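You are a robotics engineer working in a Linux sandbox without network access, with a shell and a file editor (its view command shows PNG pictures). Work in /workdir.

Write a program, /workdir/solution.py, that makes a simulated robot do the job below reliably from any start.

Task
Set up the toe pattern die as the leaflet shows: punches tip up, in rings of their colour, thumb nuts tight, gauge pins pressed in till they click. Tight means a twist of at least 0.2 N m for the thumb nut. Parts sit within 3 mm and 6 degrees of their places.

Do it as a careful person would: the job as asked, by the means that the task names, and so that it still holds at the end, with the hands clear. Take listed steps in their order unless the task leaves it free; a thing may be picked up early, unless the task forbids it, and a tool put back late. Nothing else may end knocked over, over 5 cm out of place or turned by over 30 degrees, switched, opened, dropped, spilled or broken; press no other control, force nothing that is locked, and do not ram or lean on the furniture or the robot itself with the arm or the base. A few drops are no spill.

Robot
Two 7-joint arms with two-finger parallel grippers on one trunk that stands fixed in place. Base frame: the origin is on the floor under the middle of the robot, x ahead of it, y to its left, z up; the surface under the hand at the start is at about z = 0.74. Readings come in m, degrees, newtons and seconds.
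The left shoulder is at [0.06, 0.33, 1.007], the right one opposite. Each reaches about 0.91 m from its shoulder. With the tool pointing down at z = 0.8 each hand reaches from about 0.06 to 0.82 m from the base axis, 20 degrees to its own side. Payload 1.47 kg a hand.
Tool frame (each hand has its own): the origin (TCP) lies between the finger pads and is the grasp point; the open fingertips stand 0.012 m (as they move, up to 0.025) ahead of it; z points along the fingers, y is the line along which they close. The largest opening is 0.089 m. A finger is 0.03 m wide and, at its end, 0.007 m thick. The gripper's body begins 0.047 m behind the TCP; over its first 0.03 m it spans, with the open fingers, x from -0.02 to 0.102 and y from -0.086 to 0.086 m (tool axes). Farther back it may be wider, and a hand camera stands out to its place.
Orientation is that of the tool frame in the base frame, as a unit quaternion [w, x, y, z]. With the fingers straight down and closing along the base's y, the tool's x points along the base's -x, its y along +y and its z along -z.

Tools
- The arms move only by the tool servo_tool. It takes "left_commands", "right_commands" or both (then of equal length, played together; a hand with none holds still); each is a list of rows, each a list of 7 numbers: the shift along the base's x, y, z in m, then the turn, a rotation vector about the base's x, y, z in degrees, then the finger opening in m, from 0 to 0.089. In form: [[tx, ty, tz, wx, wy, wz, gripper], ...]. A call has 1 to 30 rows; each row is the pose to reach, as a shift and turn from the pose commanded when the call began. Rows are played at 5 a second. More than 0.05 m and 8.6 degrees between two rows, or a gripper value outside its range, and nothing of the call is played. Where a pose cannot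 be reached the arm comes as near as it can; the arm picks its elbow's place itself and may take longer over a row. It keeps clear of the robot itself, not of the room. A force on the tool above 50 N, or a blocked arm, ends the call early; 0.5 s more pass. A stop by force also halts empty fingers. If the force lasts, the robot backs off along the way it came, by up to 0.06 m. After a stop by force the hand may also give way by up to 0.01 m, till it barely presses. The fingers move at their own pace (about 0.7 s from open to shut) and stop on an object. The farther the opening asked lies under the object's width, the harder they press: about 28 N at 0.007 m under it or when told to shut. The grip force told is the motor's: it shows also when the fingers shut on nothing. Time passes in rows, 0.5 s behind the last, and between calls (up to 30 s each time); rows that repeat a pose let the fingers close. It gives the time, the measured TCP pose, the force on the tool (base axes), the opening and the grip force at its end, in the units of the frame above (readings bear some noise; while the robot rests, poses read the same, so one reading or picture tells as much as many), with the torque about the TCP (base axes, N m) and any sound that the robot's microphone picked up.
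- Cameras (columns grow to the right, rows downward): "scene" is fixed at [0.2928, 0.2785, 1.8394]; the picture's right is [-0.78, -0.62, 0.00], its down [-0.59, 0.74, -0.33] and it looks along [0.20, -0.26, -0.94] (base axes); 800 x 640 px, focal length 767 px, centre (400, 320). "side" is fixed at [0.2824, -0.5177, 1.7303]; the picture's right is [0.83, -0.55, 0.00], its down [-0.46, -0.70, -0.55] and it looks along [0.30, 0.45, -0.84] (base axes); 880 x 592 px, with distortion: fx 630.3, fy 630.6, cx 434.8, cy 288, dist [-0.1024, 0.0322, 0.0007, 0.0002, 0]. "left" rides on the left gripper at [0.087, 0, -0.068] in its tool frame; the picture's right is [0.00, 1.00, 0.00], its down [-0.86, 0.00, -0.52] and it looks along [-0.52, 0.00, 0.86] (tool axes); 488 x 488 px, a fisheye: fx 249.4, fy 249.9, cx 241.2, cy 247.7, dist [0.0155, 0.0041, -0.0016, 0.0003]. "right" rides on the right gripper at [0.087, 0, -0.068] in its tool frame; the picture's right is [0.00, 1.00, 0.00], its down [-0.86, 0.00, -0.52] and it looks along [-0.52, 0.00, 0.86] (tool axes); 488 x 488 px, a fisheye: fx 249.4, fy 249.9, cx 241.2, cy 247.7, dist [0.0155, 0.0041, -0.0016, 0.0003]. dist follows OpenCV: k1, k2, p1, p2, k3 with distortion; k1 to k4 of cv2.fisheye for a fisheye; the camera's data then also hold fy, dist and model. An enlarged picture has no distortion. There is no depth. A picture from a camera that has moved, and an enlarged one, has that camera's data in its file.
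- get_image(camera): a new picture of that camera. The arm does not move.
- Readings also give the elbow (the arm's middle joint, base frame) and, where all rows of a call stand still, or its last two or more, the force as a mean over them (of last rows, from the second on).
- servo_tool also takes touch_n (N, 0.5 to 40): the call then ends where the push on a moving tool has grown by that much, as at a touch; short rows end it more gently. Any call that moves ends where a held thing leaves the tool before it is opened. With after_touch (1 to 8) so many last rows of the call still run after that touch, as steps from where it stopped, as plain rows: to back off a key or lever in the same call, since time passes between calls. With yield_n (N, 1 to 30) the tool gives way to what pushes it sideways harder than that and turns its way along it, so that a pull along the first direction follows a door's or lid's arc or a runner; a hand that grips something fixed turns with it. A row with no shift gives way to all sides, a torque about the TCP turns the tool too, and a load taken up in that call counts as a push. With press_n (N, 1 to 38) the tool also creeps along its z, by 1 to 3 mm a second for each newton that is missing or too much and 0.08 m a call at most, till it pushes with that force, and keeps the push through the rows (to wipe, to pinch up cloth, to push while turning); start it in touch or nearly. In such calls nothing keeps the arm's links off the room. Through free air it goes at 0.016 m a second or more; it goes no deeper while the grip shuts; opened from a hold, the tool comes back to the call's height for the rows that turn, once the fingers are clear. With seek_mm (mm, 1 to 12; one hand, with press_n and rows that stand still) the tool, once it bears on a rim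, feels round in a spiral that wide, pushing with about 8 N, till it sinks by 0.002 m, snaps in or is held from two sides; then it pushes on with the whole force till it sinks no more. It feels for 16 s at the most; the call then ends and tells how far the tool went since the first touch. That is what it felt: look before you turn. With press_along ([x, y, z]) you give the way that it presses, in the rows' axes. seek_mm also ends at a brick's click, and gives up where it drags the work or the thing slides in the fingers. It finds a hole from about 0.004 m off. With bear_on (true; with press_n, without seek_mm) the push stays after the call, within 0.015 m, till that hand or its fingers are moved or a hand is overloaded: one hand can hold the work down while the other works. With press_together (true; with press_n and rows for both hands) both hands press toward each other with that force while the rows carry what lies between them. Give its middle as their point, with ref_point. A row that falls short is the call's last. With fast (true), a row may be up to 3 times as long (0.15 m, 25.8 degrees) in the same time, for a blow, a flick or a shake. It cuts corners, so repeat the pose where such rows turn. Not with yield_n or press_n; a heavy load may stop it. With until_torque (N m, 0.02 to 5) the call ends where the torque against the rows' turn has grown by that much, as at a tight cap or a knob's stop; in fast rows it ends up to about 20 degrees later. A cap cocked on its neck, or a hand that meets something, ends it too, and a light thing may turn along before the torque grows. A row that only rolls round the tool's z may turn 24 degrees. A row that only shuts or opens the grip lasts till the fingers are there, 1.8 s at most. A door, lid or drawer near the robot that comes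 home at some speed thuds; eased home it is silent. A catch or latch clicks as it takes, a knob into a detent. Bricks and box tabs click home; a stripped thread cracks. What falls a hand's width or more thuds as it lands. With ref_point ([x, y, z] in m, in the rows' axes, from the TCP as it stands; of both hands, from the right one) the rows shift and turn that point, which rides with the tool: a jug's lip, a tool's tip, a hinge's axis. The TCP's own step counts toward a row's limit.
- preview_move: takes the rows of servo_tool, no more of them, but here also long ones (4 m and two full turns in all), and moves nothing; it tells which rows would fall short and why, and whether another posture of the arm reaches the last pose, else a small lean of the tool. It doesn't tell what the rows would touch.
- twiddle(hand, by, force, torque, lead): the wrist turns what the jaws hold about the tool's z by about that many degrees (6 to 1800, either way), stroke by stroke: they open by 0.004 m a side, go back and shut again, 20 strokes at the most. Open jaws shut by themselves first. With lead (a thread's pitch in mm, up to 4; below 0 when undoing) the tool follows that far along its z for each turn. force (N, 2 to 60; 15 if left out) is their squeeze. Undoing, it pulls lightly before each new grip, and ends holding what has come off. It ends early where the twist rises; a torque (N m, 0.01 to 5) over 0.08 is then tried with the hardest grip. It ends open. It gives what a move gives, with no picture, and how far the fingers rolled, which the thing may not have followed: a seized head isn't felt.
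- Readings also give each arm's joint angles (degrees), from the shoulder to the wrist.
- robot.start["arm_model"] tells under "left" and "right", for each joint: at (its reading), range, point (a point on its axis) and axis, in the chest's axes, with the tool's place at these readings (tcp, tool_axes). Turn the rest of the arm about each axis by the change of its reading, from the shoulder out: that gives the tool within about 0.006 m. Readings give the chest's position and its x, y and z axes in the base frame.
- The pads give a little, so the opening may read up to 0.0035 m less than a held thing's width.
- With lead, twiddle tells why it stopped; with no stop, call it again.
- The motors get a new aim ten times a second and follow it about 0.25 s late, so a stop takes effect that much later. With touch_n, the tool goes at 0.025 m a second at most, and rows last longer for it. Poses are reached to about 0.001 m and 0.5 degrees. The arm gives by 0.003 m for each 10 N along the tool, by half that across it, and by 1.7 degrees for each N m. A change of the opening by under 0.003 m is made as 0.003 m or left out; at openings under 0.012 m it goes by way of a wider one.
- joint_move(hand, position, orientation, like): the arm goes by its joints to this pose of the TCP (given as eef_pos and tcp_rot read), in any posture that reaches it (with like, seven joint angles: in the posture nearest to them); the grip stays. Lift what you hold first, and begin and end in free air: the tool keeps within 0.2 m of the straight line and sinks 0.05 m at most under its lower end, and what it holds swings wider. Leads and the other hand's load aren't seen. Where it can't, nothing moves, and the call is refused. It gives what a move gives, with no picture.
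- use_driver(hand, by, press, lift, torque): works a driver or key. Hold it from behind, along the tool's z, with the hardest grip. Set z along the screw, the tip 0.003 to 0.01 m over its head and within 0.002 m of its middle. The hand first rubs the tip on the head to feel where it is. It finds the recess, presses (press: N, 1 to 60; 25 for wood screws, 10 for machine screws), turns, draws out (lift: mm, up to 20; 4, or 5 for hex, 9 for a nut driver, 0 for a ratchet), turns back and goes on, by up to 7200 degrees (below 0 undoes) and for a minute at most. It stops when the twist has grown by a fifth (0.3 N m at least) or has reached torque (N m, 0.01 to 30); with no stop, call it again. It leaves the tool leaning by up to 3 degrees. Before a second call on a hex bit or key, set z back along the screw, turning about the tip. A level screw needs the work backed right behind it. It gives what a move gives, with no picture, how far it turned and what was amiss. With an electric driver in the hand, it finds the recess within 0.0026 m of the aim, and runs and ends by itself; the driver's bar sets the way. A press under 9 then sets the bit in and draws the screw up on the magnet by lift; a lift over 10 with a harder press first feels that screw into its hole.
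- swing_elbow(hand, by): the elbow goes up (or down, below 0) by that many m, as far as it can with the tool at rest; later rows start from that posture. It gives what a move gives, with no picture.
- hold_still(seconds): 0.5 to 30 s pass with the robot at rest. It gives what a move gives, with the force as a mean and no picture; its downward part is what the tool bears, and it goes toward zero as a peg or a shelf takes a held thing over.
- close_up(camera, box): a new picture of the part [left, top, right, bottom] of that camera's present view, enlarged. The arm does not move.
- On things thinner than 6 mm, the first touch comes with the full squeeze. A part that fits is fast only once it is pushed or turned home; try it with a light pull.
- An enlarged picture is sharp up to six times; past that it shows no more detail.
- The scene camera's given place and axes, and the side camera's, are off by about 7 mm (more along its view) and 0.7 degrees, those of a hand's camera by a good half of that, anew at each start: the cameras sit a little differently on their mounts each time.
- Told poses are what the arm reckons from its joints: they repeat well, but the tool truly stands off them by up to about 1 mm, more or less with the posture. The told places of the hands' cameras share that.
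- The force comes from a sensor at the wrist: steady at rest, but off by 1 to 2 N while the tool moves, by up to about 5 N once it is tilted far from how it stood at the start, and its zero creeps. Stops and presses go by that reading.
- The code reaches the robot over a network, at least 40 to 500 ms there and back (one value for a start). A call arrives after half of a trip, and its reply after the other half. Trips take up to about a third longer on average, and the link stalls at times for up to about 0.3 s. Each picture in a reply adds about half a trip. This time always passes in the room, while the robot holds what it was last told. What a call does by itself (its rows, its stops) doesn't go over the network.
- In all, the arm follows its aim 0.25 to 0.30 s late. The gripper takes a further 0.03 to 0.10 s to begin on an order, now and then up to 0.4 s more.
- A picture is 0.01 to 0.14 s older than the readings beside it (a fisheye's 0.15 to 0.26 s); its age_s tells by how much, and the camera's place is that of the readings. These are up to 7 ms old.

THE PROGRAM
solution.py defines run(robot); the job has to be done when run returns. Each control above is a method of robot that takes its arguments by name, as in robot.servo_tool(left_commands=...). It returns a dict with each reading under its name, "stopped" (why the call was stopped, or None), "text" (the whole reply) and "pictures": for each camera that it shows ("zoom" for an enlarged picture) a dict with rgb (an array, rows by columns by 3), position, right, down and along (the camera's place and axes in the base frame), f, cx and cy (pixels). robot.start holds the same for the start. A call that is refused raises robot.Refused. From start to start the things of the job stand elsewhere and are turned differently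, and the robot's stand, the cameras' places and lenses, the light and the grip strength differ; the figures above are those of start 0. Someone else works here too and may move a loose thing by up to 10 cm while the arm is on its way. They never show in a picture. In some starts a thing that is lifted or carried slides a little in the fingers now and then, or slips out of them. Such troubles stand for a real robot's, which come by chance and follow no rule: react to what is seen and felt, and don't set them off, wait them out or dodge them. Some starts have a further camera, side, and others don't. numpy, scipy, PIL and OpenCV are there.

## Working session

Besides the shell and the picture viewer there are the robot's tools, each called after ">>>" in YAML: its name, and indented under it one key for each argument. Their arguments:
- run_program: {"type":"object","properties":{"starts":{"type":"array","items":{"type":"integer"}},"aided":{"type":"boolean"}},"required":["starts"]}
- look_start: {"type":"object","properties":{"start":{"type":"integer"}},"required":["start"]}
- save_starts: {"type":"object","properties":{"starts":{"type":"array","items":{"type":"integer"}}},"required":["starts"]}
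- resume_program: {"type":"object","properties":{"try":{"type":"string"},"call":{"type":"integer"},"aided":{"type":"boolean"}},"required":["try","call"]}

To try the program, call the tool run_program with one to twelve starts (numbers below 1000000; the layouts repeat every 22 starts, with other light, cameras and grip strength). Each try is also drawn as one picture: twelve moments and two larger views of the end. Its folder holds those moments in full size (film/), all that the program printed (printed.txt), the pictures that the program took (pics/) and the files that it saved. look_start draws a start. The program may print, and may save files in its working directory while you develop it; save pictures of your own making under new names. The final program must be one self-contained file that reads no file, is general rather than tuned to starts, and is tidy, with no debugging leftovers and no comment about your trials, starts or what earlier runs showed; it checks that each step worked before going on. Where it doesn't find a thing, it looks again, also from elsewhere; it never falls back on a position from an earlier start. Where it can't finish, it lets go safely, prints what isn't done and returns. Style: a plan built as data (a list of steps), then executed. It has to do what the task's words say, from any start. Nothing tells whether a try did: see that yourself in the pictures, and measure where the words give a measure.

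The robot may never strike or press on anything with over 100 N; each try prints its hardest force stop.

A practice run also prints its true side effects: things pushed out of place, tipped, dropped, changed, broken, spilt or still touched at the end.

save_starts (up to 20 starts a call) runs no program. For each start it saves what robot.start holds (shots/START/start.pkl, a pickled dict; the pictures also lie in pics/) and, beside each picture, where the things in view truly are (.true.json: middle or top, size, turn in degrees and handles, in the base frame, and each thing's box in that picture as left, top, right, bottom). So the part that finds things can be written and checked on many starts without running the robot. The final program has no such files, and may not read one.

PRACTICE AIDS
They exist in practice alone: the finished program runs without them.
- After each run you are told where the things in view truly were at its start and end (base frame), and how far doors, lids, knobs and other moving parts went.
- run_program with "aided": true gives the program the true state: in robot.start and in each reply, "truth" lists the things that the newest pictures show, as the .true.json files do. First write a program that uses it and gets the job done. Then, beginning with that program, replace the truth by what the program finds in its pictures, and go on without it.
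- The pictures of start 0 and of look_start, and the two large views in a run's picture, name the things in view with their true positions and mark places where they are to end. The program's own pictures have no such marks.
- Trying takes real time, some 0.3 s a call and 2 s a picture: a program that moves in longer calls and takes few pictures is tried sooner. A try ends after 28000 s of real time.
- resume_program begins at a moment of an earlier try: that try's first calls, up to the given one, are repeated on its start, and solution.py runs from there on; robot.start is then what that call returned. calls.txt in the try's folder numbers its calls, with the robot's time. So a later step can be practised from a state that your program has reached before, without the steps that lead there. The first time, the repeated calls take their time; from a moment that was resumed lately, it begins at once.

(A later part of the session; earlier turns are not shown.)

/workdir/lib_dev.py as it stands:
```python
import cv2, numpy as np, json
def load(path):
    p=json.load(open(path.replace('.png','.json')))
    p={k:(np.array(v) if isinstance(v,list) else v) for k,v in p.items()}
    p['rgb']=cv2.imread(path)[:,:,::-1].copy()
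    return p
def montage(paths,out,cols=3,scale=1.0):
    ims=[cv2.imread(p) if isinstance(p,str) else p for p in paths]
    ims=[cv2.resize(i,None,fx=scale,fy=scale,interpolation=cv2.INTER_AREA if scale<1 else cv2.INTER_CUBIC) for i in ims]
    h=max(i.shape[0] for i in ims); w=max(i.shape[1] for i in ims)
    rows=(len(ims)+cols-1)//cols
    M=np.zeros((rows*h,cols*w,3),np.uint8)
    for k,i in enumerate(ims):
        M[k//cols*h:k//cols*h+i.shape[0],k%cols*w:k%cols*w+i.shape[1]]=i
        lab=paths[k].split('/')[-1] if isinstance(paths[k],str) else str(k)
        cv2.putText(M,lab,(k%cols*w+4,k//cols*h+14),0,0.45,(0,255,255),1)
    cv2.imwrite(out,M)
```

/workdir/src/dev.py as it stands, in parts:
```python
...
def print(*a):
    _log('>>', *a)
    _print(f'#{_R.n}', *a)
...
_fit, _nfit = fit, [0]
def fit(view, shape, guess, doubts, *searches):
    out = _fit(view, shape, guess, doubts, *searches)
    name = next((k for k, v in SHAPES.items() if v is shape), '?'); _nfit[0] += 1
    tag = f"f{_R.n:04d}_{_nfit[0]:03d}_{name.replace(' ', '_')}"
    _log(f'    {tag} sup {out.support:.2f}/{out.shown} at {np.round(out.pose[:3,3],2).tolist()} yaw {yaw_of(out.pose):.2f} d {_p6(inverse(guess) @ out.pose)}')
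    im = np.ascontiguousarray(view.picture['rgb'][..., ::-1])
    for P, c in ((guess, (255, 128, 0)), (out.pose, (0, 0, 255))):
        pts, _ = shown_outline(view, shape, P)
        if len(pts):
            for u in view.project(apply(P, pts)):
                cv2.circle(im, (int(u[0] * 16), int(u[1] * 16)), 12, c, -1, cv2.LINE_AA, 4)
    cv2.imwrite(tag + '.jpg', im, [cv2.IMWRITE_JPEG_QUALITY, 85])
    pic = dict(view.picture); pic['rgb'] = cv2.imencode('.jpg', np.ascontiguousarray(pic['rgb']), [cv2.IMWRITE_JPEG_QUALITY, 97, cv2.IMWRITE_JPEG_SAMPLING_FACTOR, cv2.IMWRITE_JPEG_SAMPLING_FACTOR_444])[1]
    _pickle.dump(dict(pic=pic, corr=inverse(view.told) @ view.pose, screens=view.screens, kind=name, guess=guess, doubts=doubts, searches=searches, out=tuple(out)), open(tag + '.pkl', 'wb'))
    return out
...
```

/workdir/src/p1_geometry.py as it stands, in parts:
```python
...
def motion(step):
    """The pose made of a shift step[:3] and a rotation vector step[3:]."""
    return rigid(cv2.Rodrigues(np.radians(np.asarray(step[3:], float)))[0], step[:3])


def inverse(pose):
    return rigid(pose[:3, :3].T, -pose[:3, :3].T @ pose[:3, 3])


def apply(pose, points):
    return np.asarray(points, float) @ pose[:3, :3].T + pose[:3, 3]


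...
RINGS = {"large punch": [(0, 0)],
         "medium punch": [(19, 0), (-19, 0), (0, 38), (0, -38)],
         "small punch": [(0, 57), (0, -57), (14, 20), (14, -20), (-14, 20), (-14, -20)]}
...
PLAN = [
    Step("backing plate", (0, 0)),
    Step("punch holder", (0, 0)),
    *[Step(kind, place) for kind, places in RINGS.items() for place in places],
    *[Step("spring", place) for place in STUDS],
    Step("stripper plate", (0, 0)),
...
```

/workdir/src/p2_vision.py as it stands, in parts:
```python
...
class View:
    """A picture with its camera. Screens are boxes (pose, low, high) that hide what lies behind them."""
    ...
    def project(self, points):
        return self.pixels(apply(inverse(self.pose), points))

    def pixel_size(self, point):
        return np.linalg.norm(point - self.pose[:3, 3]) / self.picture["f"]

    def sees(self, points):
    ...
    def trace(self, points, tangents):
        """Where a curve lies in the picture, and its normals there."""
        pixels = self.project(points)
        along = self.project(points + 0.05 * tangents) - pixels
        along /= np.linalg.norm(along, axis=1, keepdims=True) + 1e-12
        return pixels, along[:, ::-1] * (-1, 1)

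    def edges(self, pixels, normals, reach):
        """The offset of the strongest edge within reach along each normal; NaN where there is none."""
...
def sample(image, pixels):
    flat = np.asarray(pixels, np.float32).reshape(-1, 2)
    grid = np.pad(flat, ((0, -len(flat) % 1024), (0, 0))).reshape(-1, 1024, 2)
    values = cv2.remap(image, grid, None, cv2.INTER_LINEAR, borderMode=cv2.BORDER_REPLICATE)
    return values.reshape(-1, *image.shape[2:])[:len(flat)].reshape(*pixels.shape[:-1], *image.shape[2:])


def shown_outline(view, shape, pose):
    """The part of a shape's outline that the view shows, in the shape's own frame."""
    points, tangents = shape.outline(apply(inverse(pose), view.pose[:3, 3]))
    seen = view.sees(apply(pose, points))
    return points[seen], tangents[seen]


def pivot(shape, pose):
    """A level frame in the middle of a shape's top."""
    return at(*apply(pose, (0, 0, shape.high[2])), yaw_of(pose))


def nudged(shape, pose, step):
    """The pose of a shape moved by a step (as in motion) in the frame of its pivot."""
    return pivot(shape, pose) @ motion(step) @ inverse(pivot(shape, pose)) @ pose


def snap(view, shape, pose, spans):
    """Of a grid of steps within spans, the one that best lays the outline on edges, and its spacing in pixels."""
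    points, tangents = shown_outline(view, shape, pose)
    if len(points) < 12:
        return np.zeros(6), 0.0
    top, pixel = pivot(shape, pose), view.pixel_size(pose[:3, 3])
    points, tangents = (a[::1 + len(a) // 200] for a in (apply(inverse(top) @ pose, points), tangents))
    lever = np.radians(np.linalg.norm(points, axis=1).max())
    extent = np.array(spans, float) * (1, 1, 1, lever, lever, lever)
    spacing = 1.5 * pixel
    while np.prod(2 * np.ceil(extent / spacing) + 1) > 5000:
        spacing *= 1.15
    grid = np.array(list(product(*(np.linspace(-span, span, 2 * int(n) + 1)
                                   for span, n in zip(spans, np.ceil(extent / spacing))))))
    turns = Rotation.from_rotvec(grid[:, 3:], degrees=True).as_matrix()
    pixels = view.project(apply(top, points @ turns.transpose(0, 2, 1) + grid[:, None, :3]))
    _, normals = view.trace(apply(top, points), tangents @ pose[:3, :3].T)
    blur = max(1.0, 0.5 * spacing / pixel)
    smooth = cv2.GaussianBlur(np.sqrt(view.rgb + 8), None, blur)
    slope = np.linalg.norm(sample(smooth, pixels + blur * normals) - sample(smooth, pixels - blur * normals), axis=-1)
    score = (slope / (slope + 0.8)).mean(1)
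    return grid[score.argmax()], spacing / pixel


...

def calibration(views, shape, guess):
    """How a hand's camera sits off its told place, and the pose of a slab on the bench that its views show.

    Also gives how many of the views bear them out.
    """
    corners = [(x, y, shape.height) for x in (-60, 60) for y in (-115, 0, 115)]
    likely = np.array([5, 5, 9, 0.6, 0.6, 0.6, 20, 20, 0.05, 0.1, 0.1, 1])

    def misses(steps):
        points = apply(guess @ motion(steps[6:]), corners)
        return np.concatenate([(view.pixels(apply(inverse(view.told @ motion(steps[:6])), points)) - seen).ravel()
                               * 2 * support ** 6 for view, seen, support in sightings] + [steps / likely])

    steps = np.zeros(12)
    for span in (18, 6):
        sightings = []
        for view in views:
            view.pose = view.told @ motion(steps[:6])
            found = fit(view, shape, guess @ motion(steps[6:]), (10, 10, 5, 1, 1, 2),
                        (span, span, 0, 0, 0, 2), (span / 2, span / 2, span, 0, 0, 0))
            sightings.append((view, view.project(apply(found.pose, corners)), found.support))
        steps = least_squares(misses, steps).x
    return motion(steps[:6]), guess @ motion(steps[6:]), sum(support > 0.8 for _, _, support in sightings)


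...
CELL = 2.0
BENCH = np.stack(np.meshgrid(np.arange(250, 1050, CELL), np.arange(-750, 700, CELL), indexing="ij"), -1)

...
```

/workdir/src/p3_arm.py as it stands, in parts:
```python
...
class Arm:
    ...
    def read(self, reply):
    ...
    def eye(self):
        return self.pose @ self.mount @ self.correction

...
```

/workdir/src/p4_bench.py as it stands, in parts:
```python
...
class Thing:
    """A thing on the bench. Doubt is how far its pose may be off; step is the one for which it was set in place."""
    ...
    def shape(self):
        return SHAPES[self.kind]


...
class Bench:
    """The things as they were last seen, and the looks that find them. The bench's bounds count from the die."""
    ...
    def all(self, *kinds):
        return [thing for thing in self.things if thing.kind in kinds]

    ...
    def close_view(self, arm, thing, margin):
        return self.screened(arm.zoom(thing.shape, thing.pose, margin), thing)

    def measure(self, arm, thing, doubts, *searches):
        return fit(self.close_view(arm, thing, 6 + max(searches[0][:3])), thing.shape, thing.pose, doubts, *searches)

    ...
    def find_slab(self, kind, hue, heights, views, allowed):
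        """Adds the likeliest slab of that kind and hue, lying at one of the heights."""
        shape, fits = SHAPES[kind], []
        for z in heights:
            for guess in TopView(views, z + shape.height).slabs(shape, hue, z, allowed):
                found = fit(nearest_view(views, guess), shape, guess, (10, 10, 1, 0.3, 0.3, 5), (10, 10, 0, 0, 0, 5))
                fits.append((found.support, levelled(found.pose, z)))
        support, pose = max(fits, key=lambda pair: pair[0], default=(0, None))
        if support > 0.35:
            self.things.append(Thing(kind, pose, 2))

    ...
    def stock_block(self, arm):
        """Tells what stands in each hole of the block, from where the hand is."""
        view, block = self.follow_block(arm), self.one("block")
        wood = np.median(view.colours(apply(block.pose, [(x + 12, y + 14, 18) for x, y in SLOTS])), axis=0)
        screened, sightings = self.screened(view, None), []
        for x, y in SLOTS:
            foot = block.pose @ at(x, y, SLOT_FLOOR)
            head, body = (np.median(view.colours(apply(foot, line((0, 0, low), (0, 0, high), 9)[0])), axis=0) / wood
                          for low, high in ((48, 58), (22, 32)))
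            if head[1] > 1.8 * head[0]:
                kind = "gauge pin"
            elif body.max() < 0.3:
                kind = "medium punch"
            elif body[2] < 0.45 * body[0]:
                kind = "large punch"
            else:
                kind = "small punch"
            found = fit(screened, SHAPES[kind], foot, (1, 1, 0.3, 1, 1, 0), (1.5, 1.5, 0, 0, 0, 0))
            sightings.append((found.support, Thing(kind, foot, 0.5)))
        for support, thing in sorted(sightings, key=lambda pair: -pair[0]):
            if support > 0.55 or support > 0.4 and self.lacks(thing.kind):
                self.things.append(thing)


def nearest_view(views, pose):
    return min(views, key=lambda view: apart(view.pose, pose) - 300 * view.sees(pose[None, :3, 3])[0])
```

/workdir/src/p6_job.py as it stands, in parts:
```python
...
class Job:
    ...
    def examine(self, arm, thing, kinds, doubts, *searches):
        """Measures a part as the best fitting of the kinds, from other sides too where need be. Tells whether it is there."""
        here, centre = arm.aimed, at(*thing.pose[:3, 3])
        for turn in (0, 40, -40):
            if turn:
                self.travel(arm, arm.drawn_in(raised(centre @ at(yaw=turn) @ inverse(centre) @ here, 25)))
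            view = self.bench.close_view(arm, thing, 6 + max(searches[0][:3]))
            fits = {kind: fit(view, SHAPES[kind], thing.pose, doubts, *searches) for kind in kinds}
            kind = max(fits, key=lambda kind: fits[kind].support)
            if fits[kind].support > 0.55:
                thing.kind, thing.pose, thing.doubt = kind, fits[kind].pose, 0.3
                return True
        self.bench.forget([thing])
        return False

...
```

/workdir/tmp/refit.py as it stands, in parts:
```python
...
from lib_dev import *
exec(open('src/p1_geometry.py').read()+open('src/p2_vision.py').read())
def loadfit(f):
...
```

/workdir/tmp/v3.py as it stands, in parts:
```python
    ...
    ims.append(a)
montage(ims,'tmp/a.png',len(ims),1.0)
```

>>> run_program:
  starts: [1002,1008,1011,1017]
  aided: true

```text
start 1002: the program crashed; ended at 277 s after 171 calls; force stops 0; side effects: none; picture: runs/025_start1002/film.png
truly, at the start (base frame, m): backing plate middle [0.571, 0.179, 0.762], turned -67.0 degrees; punch holder middle [0.653, 0.215, 0.769], turned -67.0 degrees; stripper plate middle [0.488, 0.143, 0.763], turned -67.0 degrees; large punch middle [0.539, -0.375, 0.765], turned -124.0 degrees; medium punch middle [0.55, -0.286, 0.765], turned -124.0 degrees; medium punch middle [0.517, -0.408, 0.765], turned -124.0 degrees; medium punch middle [0.595, -0.363, 0.765], turned -124.0 degrees; medium punch middle [0.462, -0.419, 0.765], turned -124.0 degrees; small punch middle [0.528, -0.319, 0.765], turned -124.0 degrees; small punch middle [0.506, -0.352, 0.765], turned -124.0 degrees; small punch middle [0.484, -0.386, 0.765], turned -124.0 degrees; small punch middle [0.583, -0.308, 0.765], turned -124.0 degrees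; small punch middle [0.561, -0.341, 0.765], turned -124.0 degrees; small punch middle [0.495, -0.441, 0.765], turned -124.0 degrees; urethane spring middle [0.7, -0.312, 0.748], turned 25.0 degrees; urethane spring middle [0.81, -0.401, 0.748], turned -14.0 degrees
truly, at the end (base frame, m): backing plate middle [0.571, 0.179, 0.762], turned -67.0 degrees; punch holder middle [0.653, 0.215, 0.769], turned -67.0 degrees; stripper plate middle [0.488, 0.143, 0.763], turned -67.0 degrees; large punch middle [0.34, 0.06, 0.76], turned -68.0 degrees; medium punch middle [0.428, -0.016, 0.744], turned -12.0 degrees; medium punch middle [0.338, 0.151, 0.744], turned 2.0 degrees; medium punch middle [0.385, 0.03, 0.744], turned -131.0 degrees; medium punch middle [0.356, -0.212, 0.744], turned -140.0 degrees; small punch middle [0.421, -0.207, 0.76], turned -113.0 degrees; small punch middle [0.338, -0.07, 0.76], turned -83.0 degrees; small punch middle [0.339, -0.133, 0.76], turned -95.0 degrees; small punch middle [0.583, -0.306, 0.765], turned -124.0 degrees; small punch middle [0.418, -0.127, 0.76], turned -104.0 degrees; small punch middle [0.34, 0.005, 0.76], turned -51.0 degrees; urethane spring middle [0.7, -0.312, 0.748], turned 25.0 degrees; urethane spring middle [0.81, -0.401, 0.748], turned -14.0 degrees
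Traceback (most recent call last):
  File "solution.py", line 1648, in run
    g, _ = choose_move(b, job.arms[1:], things, goal)
           ~~~~~~~~~~~^^^^^^^^^^^^^^^^^^^^^^^^^^^^^^^
  File "solution.py", line 1543, in choose_move
    g, p = _choose(bench, arms, things, goal)
           ~~~~~~~^^^^^^^^^^^^^^^^^^^^^^^^^^^
  File "solution.py", line 1109, in choose_move
    raise Setback(f"the hands cannot get at the {things[0].kind}")
                                                 ~~~~~~^^^
IndexError: list index out of range

start 1008: the program ran to its end; ended at 325 s after 183 calls; force stops 0; side effects: none; picture: runs/025_start1008/film.png
truly, at the start (base frame, m): backing plate middle [0.638, 0.319, 0.762], turned -63.0 degrees; punch holder middle [0.719, 0.359, 0.769], turned -63.0 degrees; stripper plate middle [0.558, 0.279, 0.763], turned -63.0 degrees; large punch middle [0.598, -0.281, 0.765], turned -91.0 degrees; medium punch middle [0.559, -0.2, 0.765], turned -91.0 degrees; medium punch middle [0.597, -0.321, 0.765], turned -91.0 degrees; medium punch middle [0.639, -0.242, 0.765], turned -91.0 degrees; medium punch middle [0.557, -0.36, 0.765], turned -91.0 degrees; small punch middle [0.559, -0.24, 0.765], turned -91.0 degrees; small punch middle [0.558, -0.28, 0.765], turned -91.0 degrees; small punch middle [0.557, -0.32, 0.765], turned -91.0 degrees; small punch middle [0.599, -0.201, 0.765], turned -91.0 degrees; small punch middle [0.599, -0.241, 0.765], turned -91.0 degrees; small punch middle [0.597, -0.361, 0.765], turned -91.0 degrees; urethane spring middle [0.557, 0.02, 0.748], turned 12.0 degrees; urethane spring middle [0.497, -0.081, 0.748], turned -163.0 degrees
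truly, at the end (base frame, m): backing plate middle [0.638, 0.319, 0.762], turned -63.0 degrees; punch holder middle [0.719, 0.359, 0.769], turned -63.0 degrees; stripper plate middle [0.558, 0.279, 0.763], turned -63.0 degrees; large punch middle [0.401, 0.074, 0.744], turned -41.0 degrees; medium punch middle [0.332, 0.042, 0.744], turned 22.0 degrees; medium punch middle [0.34, 0.227, 0.76], turned -30.0 degrees; medium punch middle [0.43, 0.192, 0.744], turned -18.0 degrees; medium punch middle [0.341, -0.03, 0.76], turned -48.0 degrees; small punch middle [0.34, 0.092, 0.76], turned -36.0 degrees; small punch middle [0.341, 0.162, 0.76], turned -30.0 degrees; small punch middle [0.34, -0.084, 0.76], turned -46.0 degrees; small punch middle [0.42, -0.054, 0.744], turned -4.0 degrees; small punch middle [0.421, 0.029, 0.76], turned -46.0 degrees; small punch middle [0.421, -0.083, 0.76], turned -62.0 degrees; urethane spring middle [0.557, 0.02, 0.748], turned 12.0 degrees; urethane spring middle [0.497, -0.081, 0.748], turned -163.0 degrees

start 1011: the program ran to its end; ended at 322 s after 170 calls; force stops 0; side effects: none; picture: runs/025_start1011/film.png
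truly, at the start (base frame, m): backing plate middle [0.724, 0.317, 0.762], turned -88.0 degrees; punch holder middle [0.813, 0.32, 0.769], turned -88.0 degrees; stripper plate middle [0.634, 0.314, 0.763], turned -88.0 degrees; large punch middle [0.491, -0.314, 0.765], turned -97.0 degrees; medium punch middle [0.462, -0.229, 0.765], turned -97.0 degrees; medium punch middle [0.486, -0.353, 0.765], turned -97.0 degrees; medium punch middle [0.536, -0.279, 0.765], turned -97.0 degrees; medium punch middle [0.442, -0.388, 0.765], turned -97.0 degrees; small punch middle [0.457, -0.269, 0.765], turned -97.0 degrees; small punch middle [0.452, -0.309, 0.765], turned -97.0 degrees; small punch middle [0.447, -0.348, 0.765], turned -97.0 degrees; small punch middle [0.501, -0.234, 0.765], turned -97.0 degrees; small punch middle [0.496, -0.274, 0.765], turned -97.0 degrees; small punch middle [0.481, -0.393, 0.765], turned -97.0 degrees; urethane spring middle [0.882, -0.335, 0.748], turned 46.0 degrees; urethane spring middle [0.622, -0.375, 0.748], turned -170.0 degrees
truly, at the end (base frame, m): backing plate middle [0.724, 0.317, 0.762], turned -88.0 degrees; punch holder middle [0.813, 0.32, 0.769], turned -88.0 degrees; stripper plate middle [0.634, 0.314, 0.763], turned -88.0 degrees; large punch middle [0.422, -0.046, 0.744], turned 7.0 degrees; medium punch middle [0.42, -0.151, 0.76], turned -66.0 degrees; medium punch middle [0.403, -0.063, 0.744], turned 39.0 degrees; medium punch middle [0.41, 0.096, 0.744], turned -23.0 degrees; medium punch middle [0.339, -0.151, 0.76], turned -58.0 degrees; small punch middle [0.33, -0.07, 0.744], turned 25.0 degrees; small punch middle [0.334, 0.071, 0.744], turned 13.0 degrees; small punch middle [0.338, -0.023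, 0.76], turned -42.0 degrees; small punch middle [0.501, -0.235, 0.765], turned -97.0 degrees; small punch middle [0.338, 0.175, 0.76], turned -40.0 degrees; small punch middle [0.339, 0.112, 0.76], turned -24.0 degrees; urethane spring middle [0.882, -0.335, 0.748], turned 46.0 degrees; urethane spring middle [0.622, -0.375, 0.748], turned -170.0 degrees

start 1017: the program ran to its end; ended at 296 s after 177 calls; force stops 0; side effects: none; picture: runs/025_start1017/film.png
truly, at the start (base frame, m): backing plate middle [0.578, 0.304, 0.762], turned -69.0 degrees; punch holder middle [0.661, 0.337, 0.769], turned -69.0 degrees; stripper plate middle [0.494, 0.271, 0.763], turned -69.0 degrees; large punch middle [0.622, -0.3, 0.765], turned -90.0 degrees; medium punch middle [0.582, -0.22, 0.765], turned -90.0 degrees; medium punch middle [0.622, -0.34, 0.765], turned -90.0 degrees; medium punch middle [0.662, -0.26, 0.765], turned -90.0 degrees; medium punch middle [0.582, -0.38, 0.765], turned -90.0 degrees; small punch middle [0.582, -0.26, 0.765], turned -90.0 degrees; small punch middle [0.582, -0.3, 0.765], turned -90.0 degrees; small punch middle [0.582, -0.34, 0.765], turned -90.0 degrees; small punch middle [0.622, -0.22, 0.765], turned -90.0 degrees; small punch middle [0.622, -0.26, 0.765], turned -90.0 degrees; small punch middle [0.622, -0.38, 0.765], turned -90.0 degrees; urethane spring middle [0.743, -0.176, 0.748], turned 121.0 degrees; urethane spring middle [0.851, -0.249, 0.748], turned -76.0 degrees
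truly, at the end (base frame, m): backing plate middle [0.578, 0.304, 0.762], turned -69.0 degrees; punch holder middle [0.661, 0.337, 0.769], turned -69.0 degrees; stripper plate middle [0.494, 0.271, 0.763], turned -69.0 degrees; large punch middle [0.428, -0.001, 0.744], turned -17.0 degrees; medium punch middle [0.339, -0.017, 0.76], turned -51.0 degrees; medium punch middle [0.371, 0.188, 0.744], turned -92.0 degrees; medium punch middle [0.388, 0.104, 0.744], turned -73.0 degrees; medium punch middle [0.364, 0.045, 0.744], turned 67.0 degrees; small punch middle [0.339, 0.112, 0.76], turned -41.0 degrees; small punch middle [0.342, -0.086, 0.76], turned -38.0 degrees; small punch middle [0.34, -0.146, 0.76], turned -54.0 degrees; small punch middle [0.4, -0.054, 0.744], turned -132.0 degrees; small punch middle [0.421, 0.051, 0.76], turned -51.0 degrees; small punch middle [0.431, -0.171, 0.744], turned 25.0 degrees; urethane spring middle [0.743, -0.176, 0.748], turned 121.0 degrees; urethane spring middle [0.851, -0.249, 0.748], turned -76.0 degrees
```

```bash
cd /workdir; python3 - <<'EOF'
import pickle,glob,numpy as np,collections
R=collections.defaultdict(list)
for f in glob.glob('runs/025*/falls.pkl'):
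    prev=[]
    for h,v,kind,spot,tr in pickle.load(open(f,'rb')):
        c=[t for t in tr if t['centre'][2]<0.7625 and all(np.linalg.norm(np.subtract(t['centre'],p))>0.004 for p in prev)]
        if not c: R[h,v].append('?'); continue
        t=min(c,key=lambda t:np.linalg.norm(np.array(t['centre'][:2])*1e3-spot)); prev.append(t['centre'])
        R[h,v].append(('U' if t['centre'][2]>0.755 else 'L')+str(int(np.linalg.norm(np.array(t['centre'][:2])*1e3-spot))))
for k in sorted(R): print(k,R[k])
EOF
```

```text
(20, 35) ['U1', 'U1', 'U1', 'U9']
(20, 50) ['U3', 'U3', 'U2', 'U2']
(20, 70) ['U4', 'U16', 'U1', 'U0']
(20, 150) ['L19', 'L13', 'L19', 'U7']
(50, 35) ['L28', 'L29']
(50, 50) ['U2', 'U4', 'U1']
(50, 70) ['L24', 'U1', 'L28']
(50, 150) ['L25', 'L19', 'U7']
(108, 35) ['U1', 'U4', 'L49']
(108, 70) ['L32', 'L32', 'L24', 'L20']
(108, 150) ['L35', 'U15', 'L15', 'L54']
```

```bash
cd /workdir && cat > tmp/slips.py <<'EOF'
import sys,pickle,glob; sys.path.insert(0,'.')
from lib_dev import *
import os
exec(''.join(open(f).read() for f in sorted(glob.glob('src/p[1-9]*.py'))))
def p6(M): return np.round(np.r_[M[:3, 3], Rotation.from_matrix(M[:3, :3]).as_rotvec(degrees=True)], 2)
def loadslip(f):
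    d=pickle.load(open(f,'rb')); vs=[]
    for v in d['views']:
        p=dict(v['pic']); p['rgb']=cv2.imdecode(p['rgb'],1); vs.append(View(p,v['corr'],v['screens']))
    d['views']=vs; b=Bench()
    for k,pose,doubt,placed in d['things']:
        t=Thing(k,pose,doubt); t.step=PLAN[0] if placed else None; b.things.append(t)
    d['bench']=b; d['f']=f
    name={'spring':'urethane spring'}.get(d['kind'],d['kind'])
    known=[apply(t.pose,(0,0,t.shape.height/2)) for t in b.all(d['kind'])]
    d['strays']=[(np.array(t['centre'])*1e3,t.get('tilt',0),t['yaw']) for t in d['truth'] if t['name']==name and all(np.linalg.norm(np.array(t['centre'])*1e3-k)>5 for k in known)]
    return d
def crop(v,p,r=45,size=200):
    c=v.project(np.array([p]))[0]; s=r/v.pixel_size(p)
    M=np.array([[size/2/s,0,size/2-c[0]*size/2/s],[0,size/2/s,size/2-c[1]*size/2/s]])
    return cv2.warpAffine(np.ascontiguousarray(v.picture['rgb'][...,::-1]),M,(size,size),flags=cv2.INTER_CUBIC)
EOF
python3 - <<'EOF'
exec(open('tmp/slips.py').read())
ims=[];seen=set()
for f in sorted(glob.glob('runs/024*/slip*.pkl')):
    d=loadslip(f)
    if d['kind']!='small punch': continue
    for c,tilt,yaw in d['strays']:
        key=(f[:20],tuple(c.round(-1)))
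        if key in seen or not all(v.sees(c[None])[0] for v in d['views']): continue
        seen.add(key)
        im=np.hstack([crop(v,c,38,170) for v in d['views']]); cv2.putText(im,f"{f[14:18]}/{f[-6:-4]} z{c[2]:.0f} t{tilt}",(4,164),0,0.45,(0,255,255),1); ims.append(im)
montage(ims,'tmp/a.png',5,1); print(len(ims))
EOF
```

```text
29
```

View /workdir/tmp/a.png

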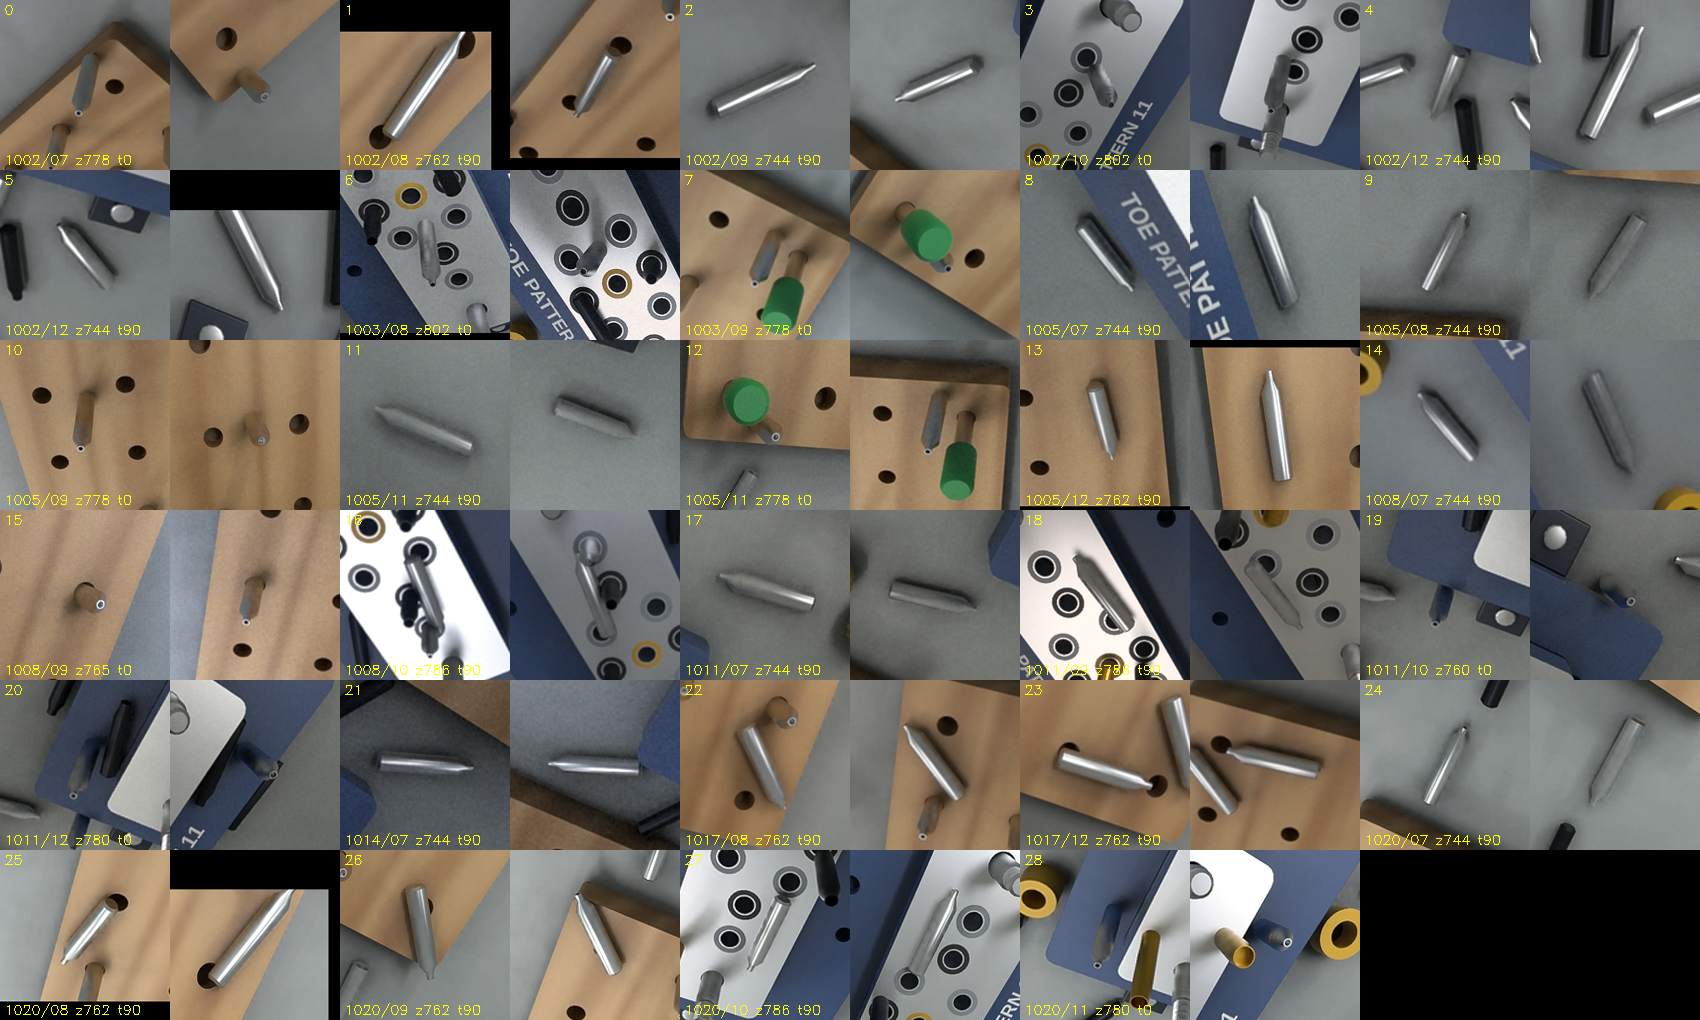

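```bash
cd /workdir && python3 - <<'EOF'
v='src/p2_vision.py'
s=open(v).read()
i=s.index("def snap("); j=s.index("def calibration(")
s=s[:i]+'''def snap(views, shape, pose, spans):
    """Of a grid of steps within spans, the one that best lays the outline on edges, and its spacing in pixels."""
    top, pixel = pivot(shape, pose), views[0].pixel_size(pose[:3, 3])
    lever = np.radians(np.linalg.norm(shape.high))
    extent = np.array(spans, float) * (1, 1, 1, lever, lever, lever)
    spacing = 1.5 * pixel
    while np.prod(2 * np.ceil(extent / spacing) + 1) > 5000:
        spacing *= 1.15
    grid = np.array(list(product(*(np.linspace(-span, span, 2 * int(n) + 1)
                                   for span, n in zip(spans, np.ceil(extent / spacing))))))
    turns = Rotation.from_rotvec(grid[:, 3:], degrees=True).as_matrix().transpose(0, 2, 1)
    score, blur = -1e-9 * abs(grid).sum(1), max(1.0, 0.5 * spacing / pixel)
    for view in views:
        points, tangents = (a[::1 + len(a) // 200] for a in shown_outline(view, shape, pose))
        if len(points) >= 12:
            pixels = view.project(apply(top, apply(inverse(top) @ pose, points) @ turns + grid[:, None, :3]))
            _, normals = view.trace(apply(pose, points), tangents @ pose[:3, :3].T)
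            smooth = cv2.GaussianBlur(np.sqrt(view.rgb + 8), None, blur)
            slope = np.linalg.norm(sample(smooth, pixels + blur * normals) - sample(smooth, pixels - blur * normals), axis=-1)
            score += (slope / (slope + 0.8)).mean(1)
    return grid[score.argmax()], spacing / pixel


def misses(view, shape, guess, step, reach):
    """How far the view's edges lie off the outline at guess moved by step, and how the outline moves with the step."""
    pose = nudged(shape, guess, step)
    points, tangents = shown_outline(view, shape, pose)
    if len(points) < 12:
        return np.zeros((0, 7))
    pixels, normals = view.trace(apply(pose, points), tangents @ pose[:3, :3].T)
    slopes = [((view.project(apply(nudged(shape, guess, step + 0.01 * unit), points)) - pixels) * normals).sum(1) / 0.01
              for unit in np.eye(6)]
    return np.column_stack([np.nan_to_num(view.edges(pixels, normals, reach), nan=1e3), *slopes])


Fit = namedtuple("Fit", "pose support shown")


def fit(views, shape, guess, doubts, *searches):
    """The pose near guess that lays the shape's outline on the edges in the views.

    Doubts are the likely errors of guess, and each search the spans within which the shape is first sought,
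    both as steps. Support is the share of the outline in sight that lies on an edge, shown the count of its points.
    """
    step, spacing = np.zeros(6), 2.0
    for spans in searches:
        change, spacing = snap(views, shape, nudged(shape, guess, step), spans)
        step = step + change
    stiffness = (np.array(doubts, float) + 1e-3) ** -2
    pixel = views[0].pixel_size(guess[:3, 3])
    for reach in (max(3.0, 1.5 * spacing), max(2.0, 0.7 * spacing), 2.0, 1.5):
        rows = np.vstack([misses(view, shape, guess, step, reach) for view in views])
        if not len(rows):
            return Fit(guess, 0.0, 0)
        miss, slopes, change = rows[:, 0], rows[:, 1:], np.zeros(6)
        noise = len(rows) * (0.04 ** 2 + (0.012 / pixel) ** 2)
        for _ in range(10):
            weight = 1 / (1 + ((miss - slopes @ change) / max(0.35, reach / 5)) ** 2) / noise
            change = np.linalg.solve(slopes.T * weight @ slopes + np.diag(stiffness),
                                     slopes.T * weight @ miss - stiffness * step)
        step = step + change
    return Fit(nudged(shape, guess, step), (abs(miss - slopes @ change) < 0.6 + 0.08 / pixel).mean(), len(rows))


'''+s[j:]
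s=s.replace("    def misses(steps):","    def offsets(steps):").replace("least_squares(misses, steps)","least_squares(offsets, steps)")
s=s.replace("found = fit(view, shape, guess @ motion(steps[6:])","found = fit([view], shape, guess @ motion(steps[6:])")
s=s.replace("np.arange(250, 1050, CELL)","np.arange(170, 1050, CELL)")
open(v,'w').write(s)
import re
for f in ('src/p4_bench.py','src/p6_job.py'):
    s=open(f).read()
    s=s.replace("fit(self.close_view(arm, thing, 6 + max(searches[0][:3])),","fit([self.close_view(arm, thing, 6 + max(searches[0][:3]))],")
    s=s.replace("fit(nearest_view(views, guess),","fit([nearest_view(views, guess)],").replace("fit(view,","fit([view],").replace("fit(screened,","fit([screened],")
    open(f,'w').write(s)
s=open('src/dev.py').read()
s=s.replace('''def fit(view, shape, guess, doubts, *searches):
    out = _fit(view, shape, guess, doubts, *searches)
''','''_QUIET = [False]
def fit(views, shape, guess, doubts, *searches):
    out = _fit(views, shape, guess, doubts, *searches); view = views[0]
    if _QUIET[0]: return out
''')
open('src/dev.py','w').write(s)
EOF
grep -n "fit(" src/p*.py | cut -c1-140; python3 - <<'EOF'
exec(open('/workdir/tmp/slips.py').read())
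import collections
C=collections.Counter(); ims=[]
for f in sorted(glob.glob('runs/024*/slip*.pkl')):
    d=loadslip(f); C[d['kind']]+=1
    if d['kind'] not in RINGS:
        im=np.hstack([cv2.resize(v.picture['rgb'][...,::-1],(210,210),interpolation=cv2.INTER_AREA) for v in d['views']]); cv2.putText(im,f"{f[14:18]}/{f[-6:-4]} {d['kind']}",(4,204),0,0.45,(0,255,255),1); ims.append(im)
print(C); montage(ims,'tmp/a.png',4,1)
EOF
```

```text
src/p2_vision.py:167:def fit(views, shape, guess, doubts, *searches):
src/p2_vision.py:211:            found = fit([view], shape, guess @ motion(steps[6:]), (10, 10, 5, 1, 1, 2),
src/p4_bench.py:91:        return fit([self.close_view(arm, thing, 6 + max(searches[0][:3]))], thing.shape, thing.pose, doubts, *searches)
src/p4_bench.py:107:                found = fit([nearest_view(views, guess)], shape, guess, (10, 10, 1, 0.3, 0.3, 5), (10, 10, 0, 0, 0, 5))
src/p4_bench.py:114:        fits = [fit([view], SHAPES["leaflet"], self.one("die").pose @ at(145), (30, 30, 1, 0.5, 1, 6),
src/p4_bench.py:139:            fits = {kind: fit([view], SHAPES[kind], guess, (10, 10, 0.5, 0.3, 0.3, 0), (14, 14, 0, 0, 0, 0))
src/p4_bench.py:150:        found = fit([view], block.shape, block.pose, (5, 5, 0.5, 0.2, 0.2, 3), (8, 8, 0, 0, 0, 3))
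src/p4_bench.py:175:            found = fit([screened], SHAPES[kind], foot, (1, 1, 0.3, 1, 1, 0), (1.5, 1.5, 0, 0, 0, 0))
src/p6_job.py:135:            fits = {kind: fit([view], SHAPES[kind], thing.pose, doubts, *searches) for kind in kinds}
Counter({'small punch': 30, 'medium punch': 22, 'thumb nut': 12, 'spring': 11, 'gauge pin': 11, 'large punch': 7, 'stripper plate': 2})
```

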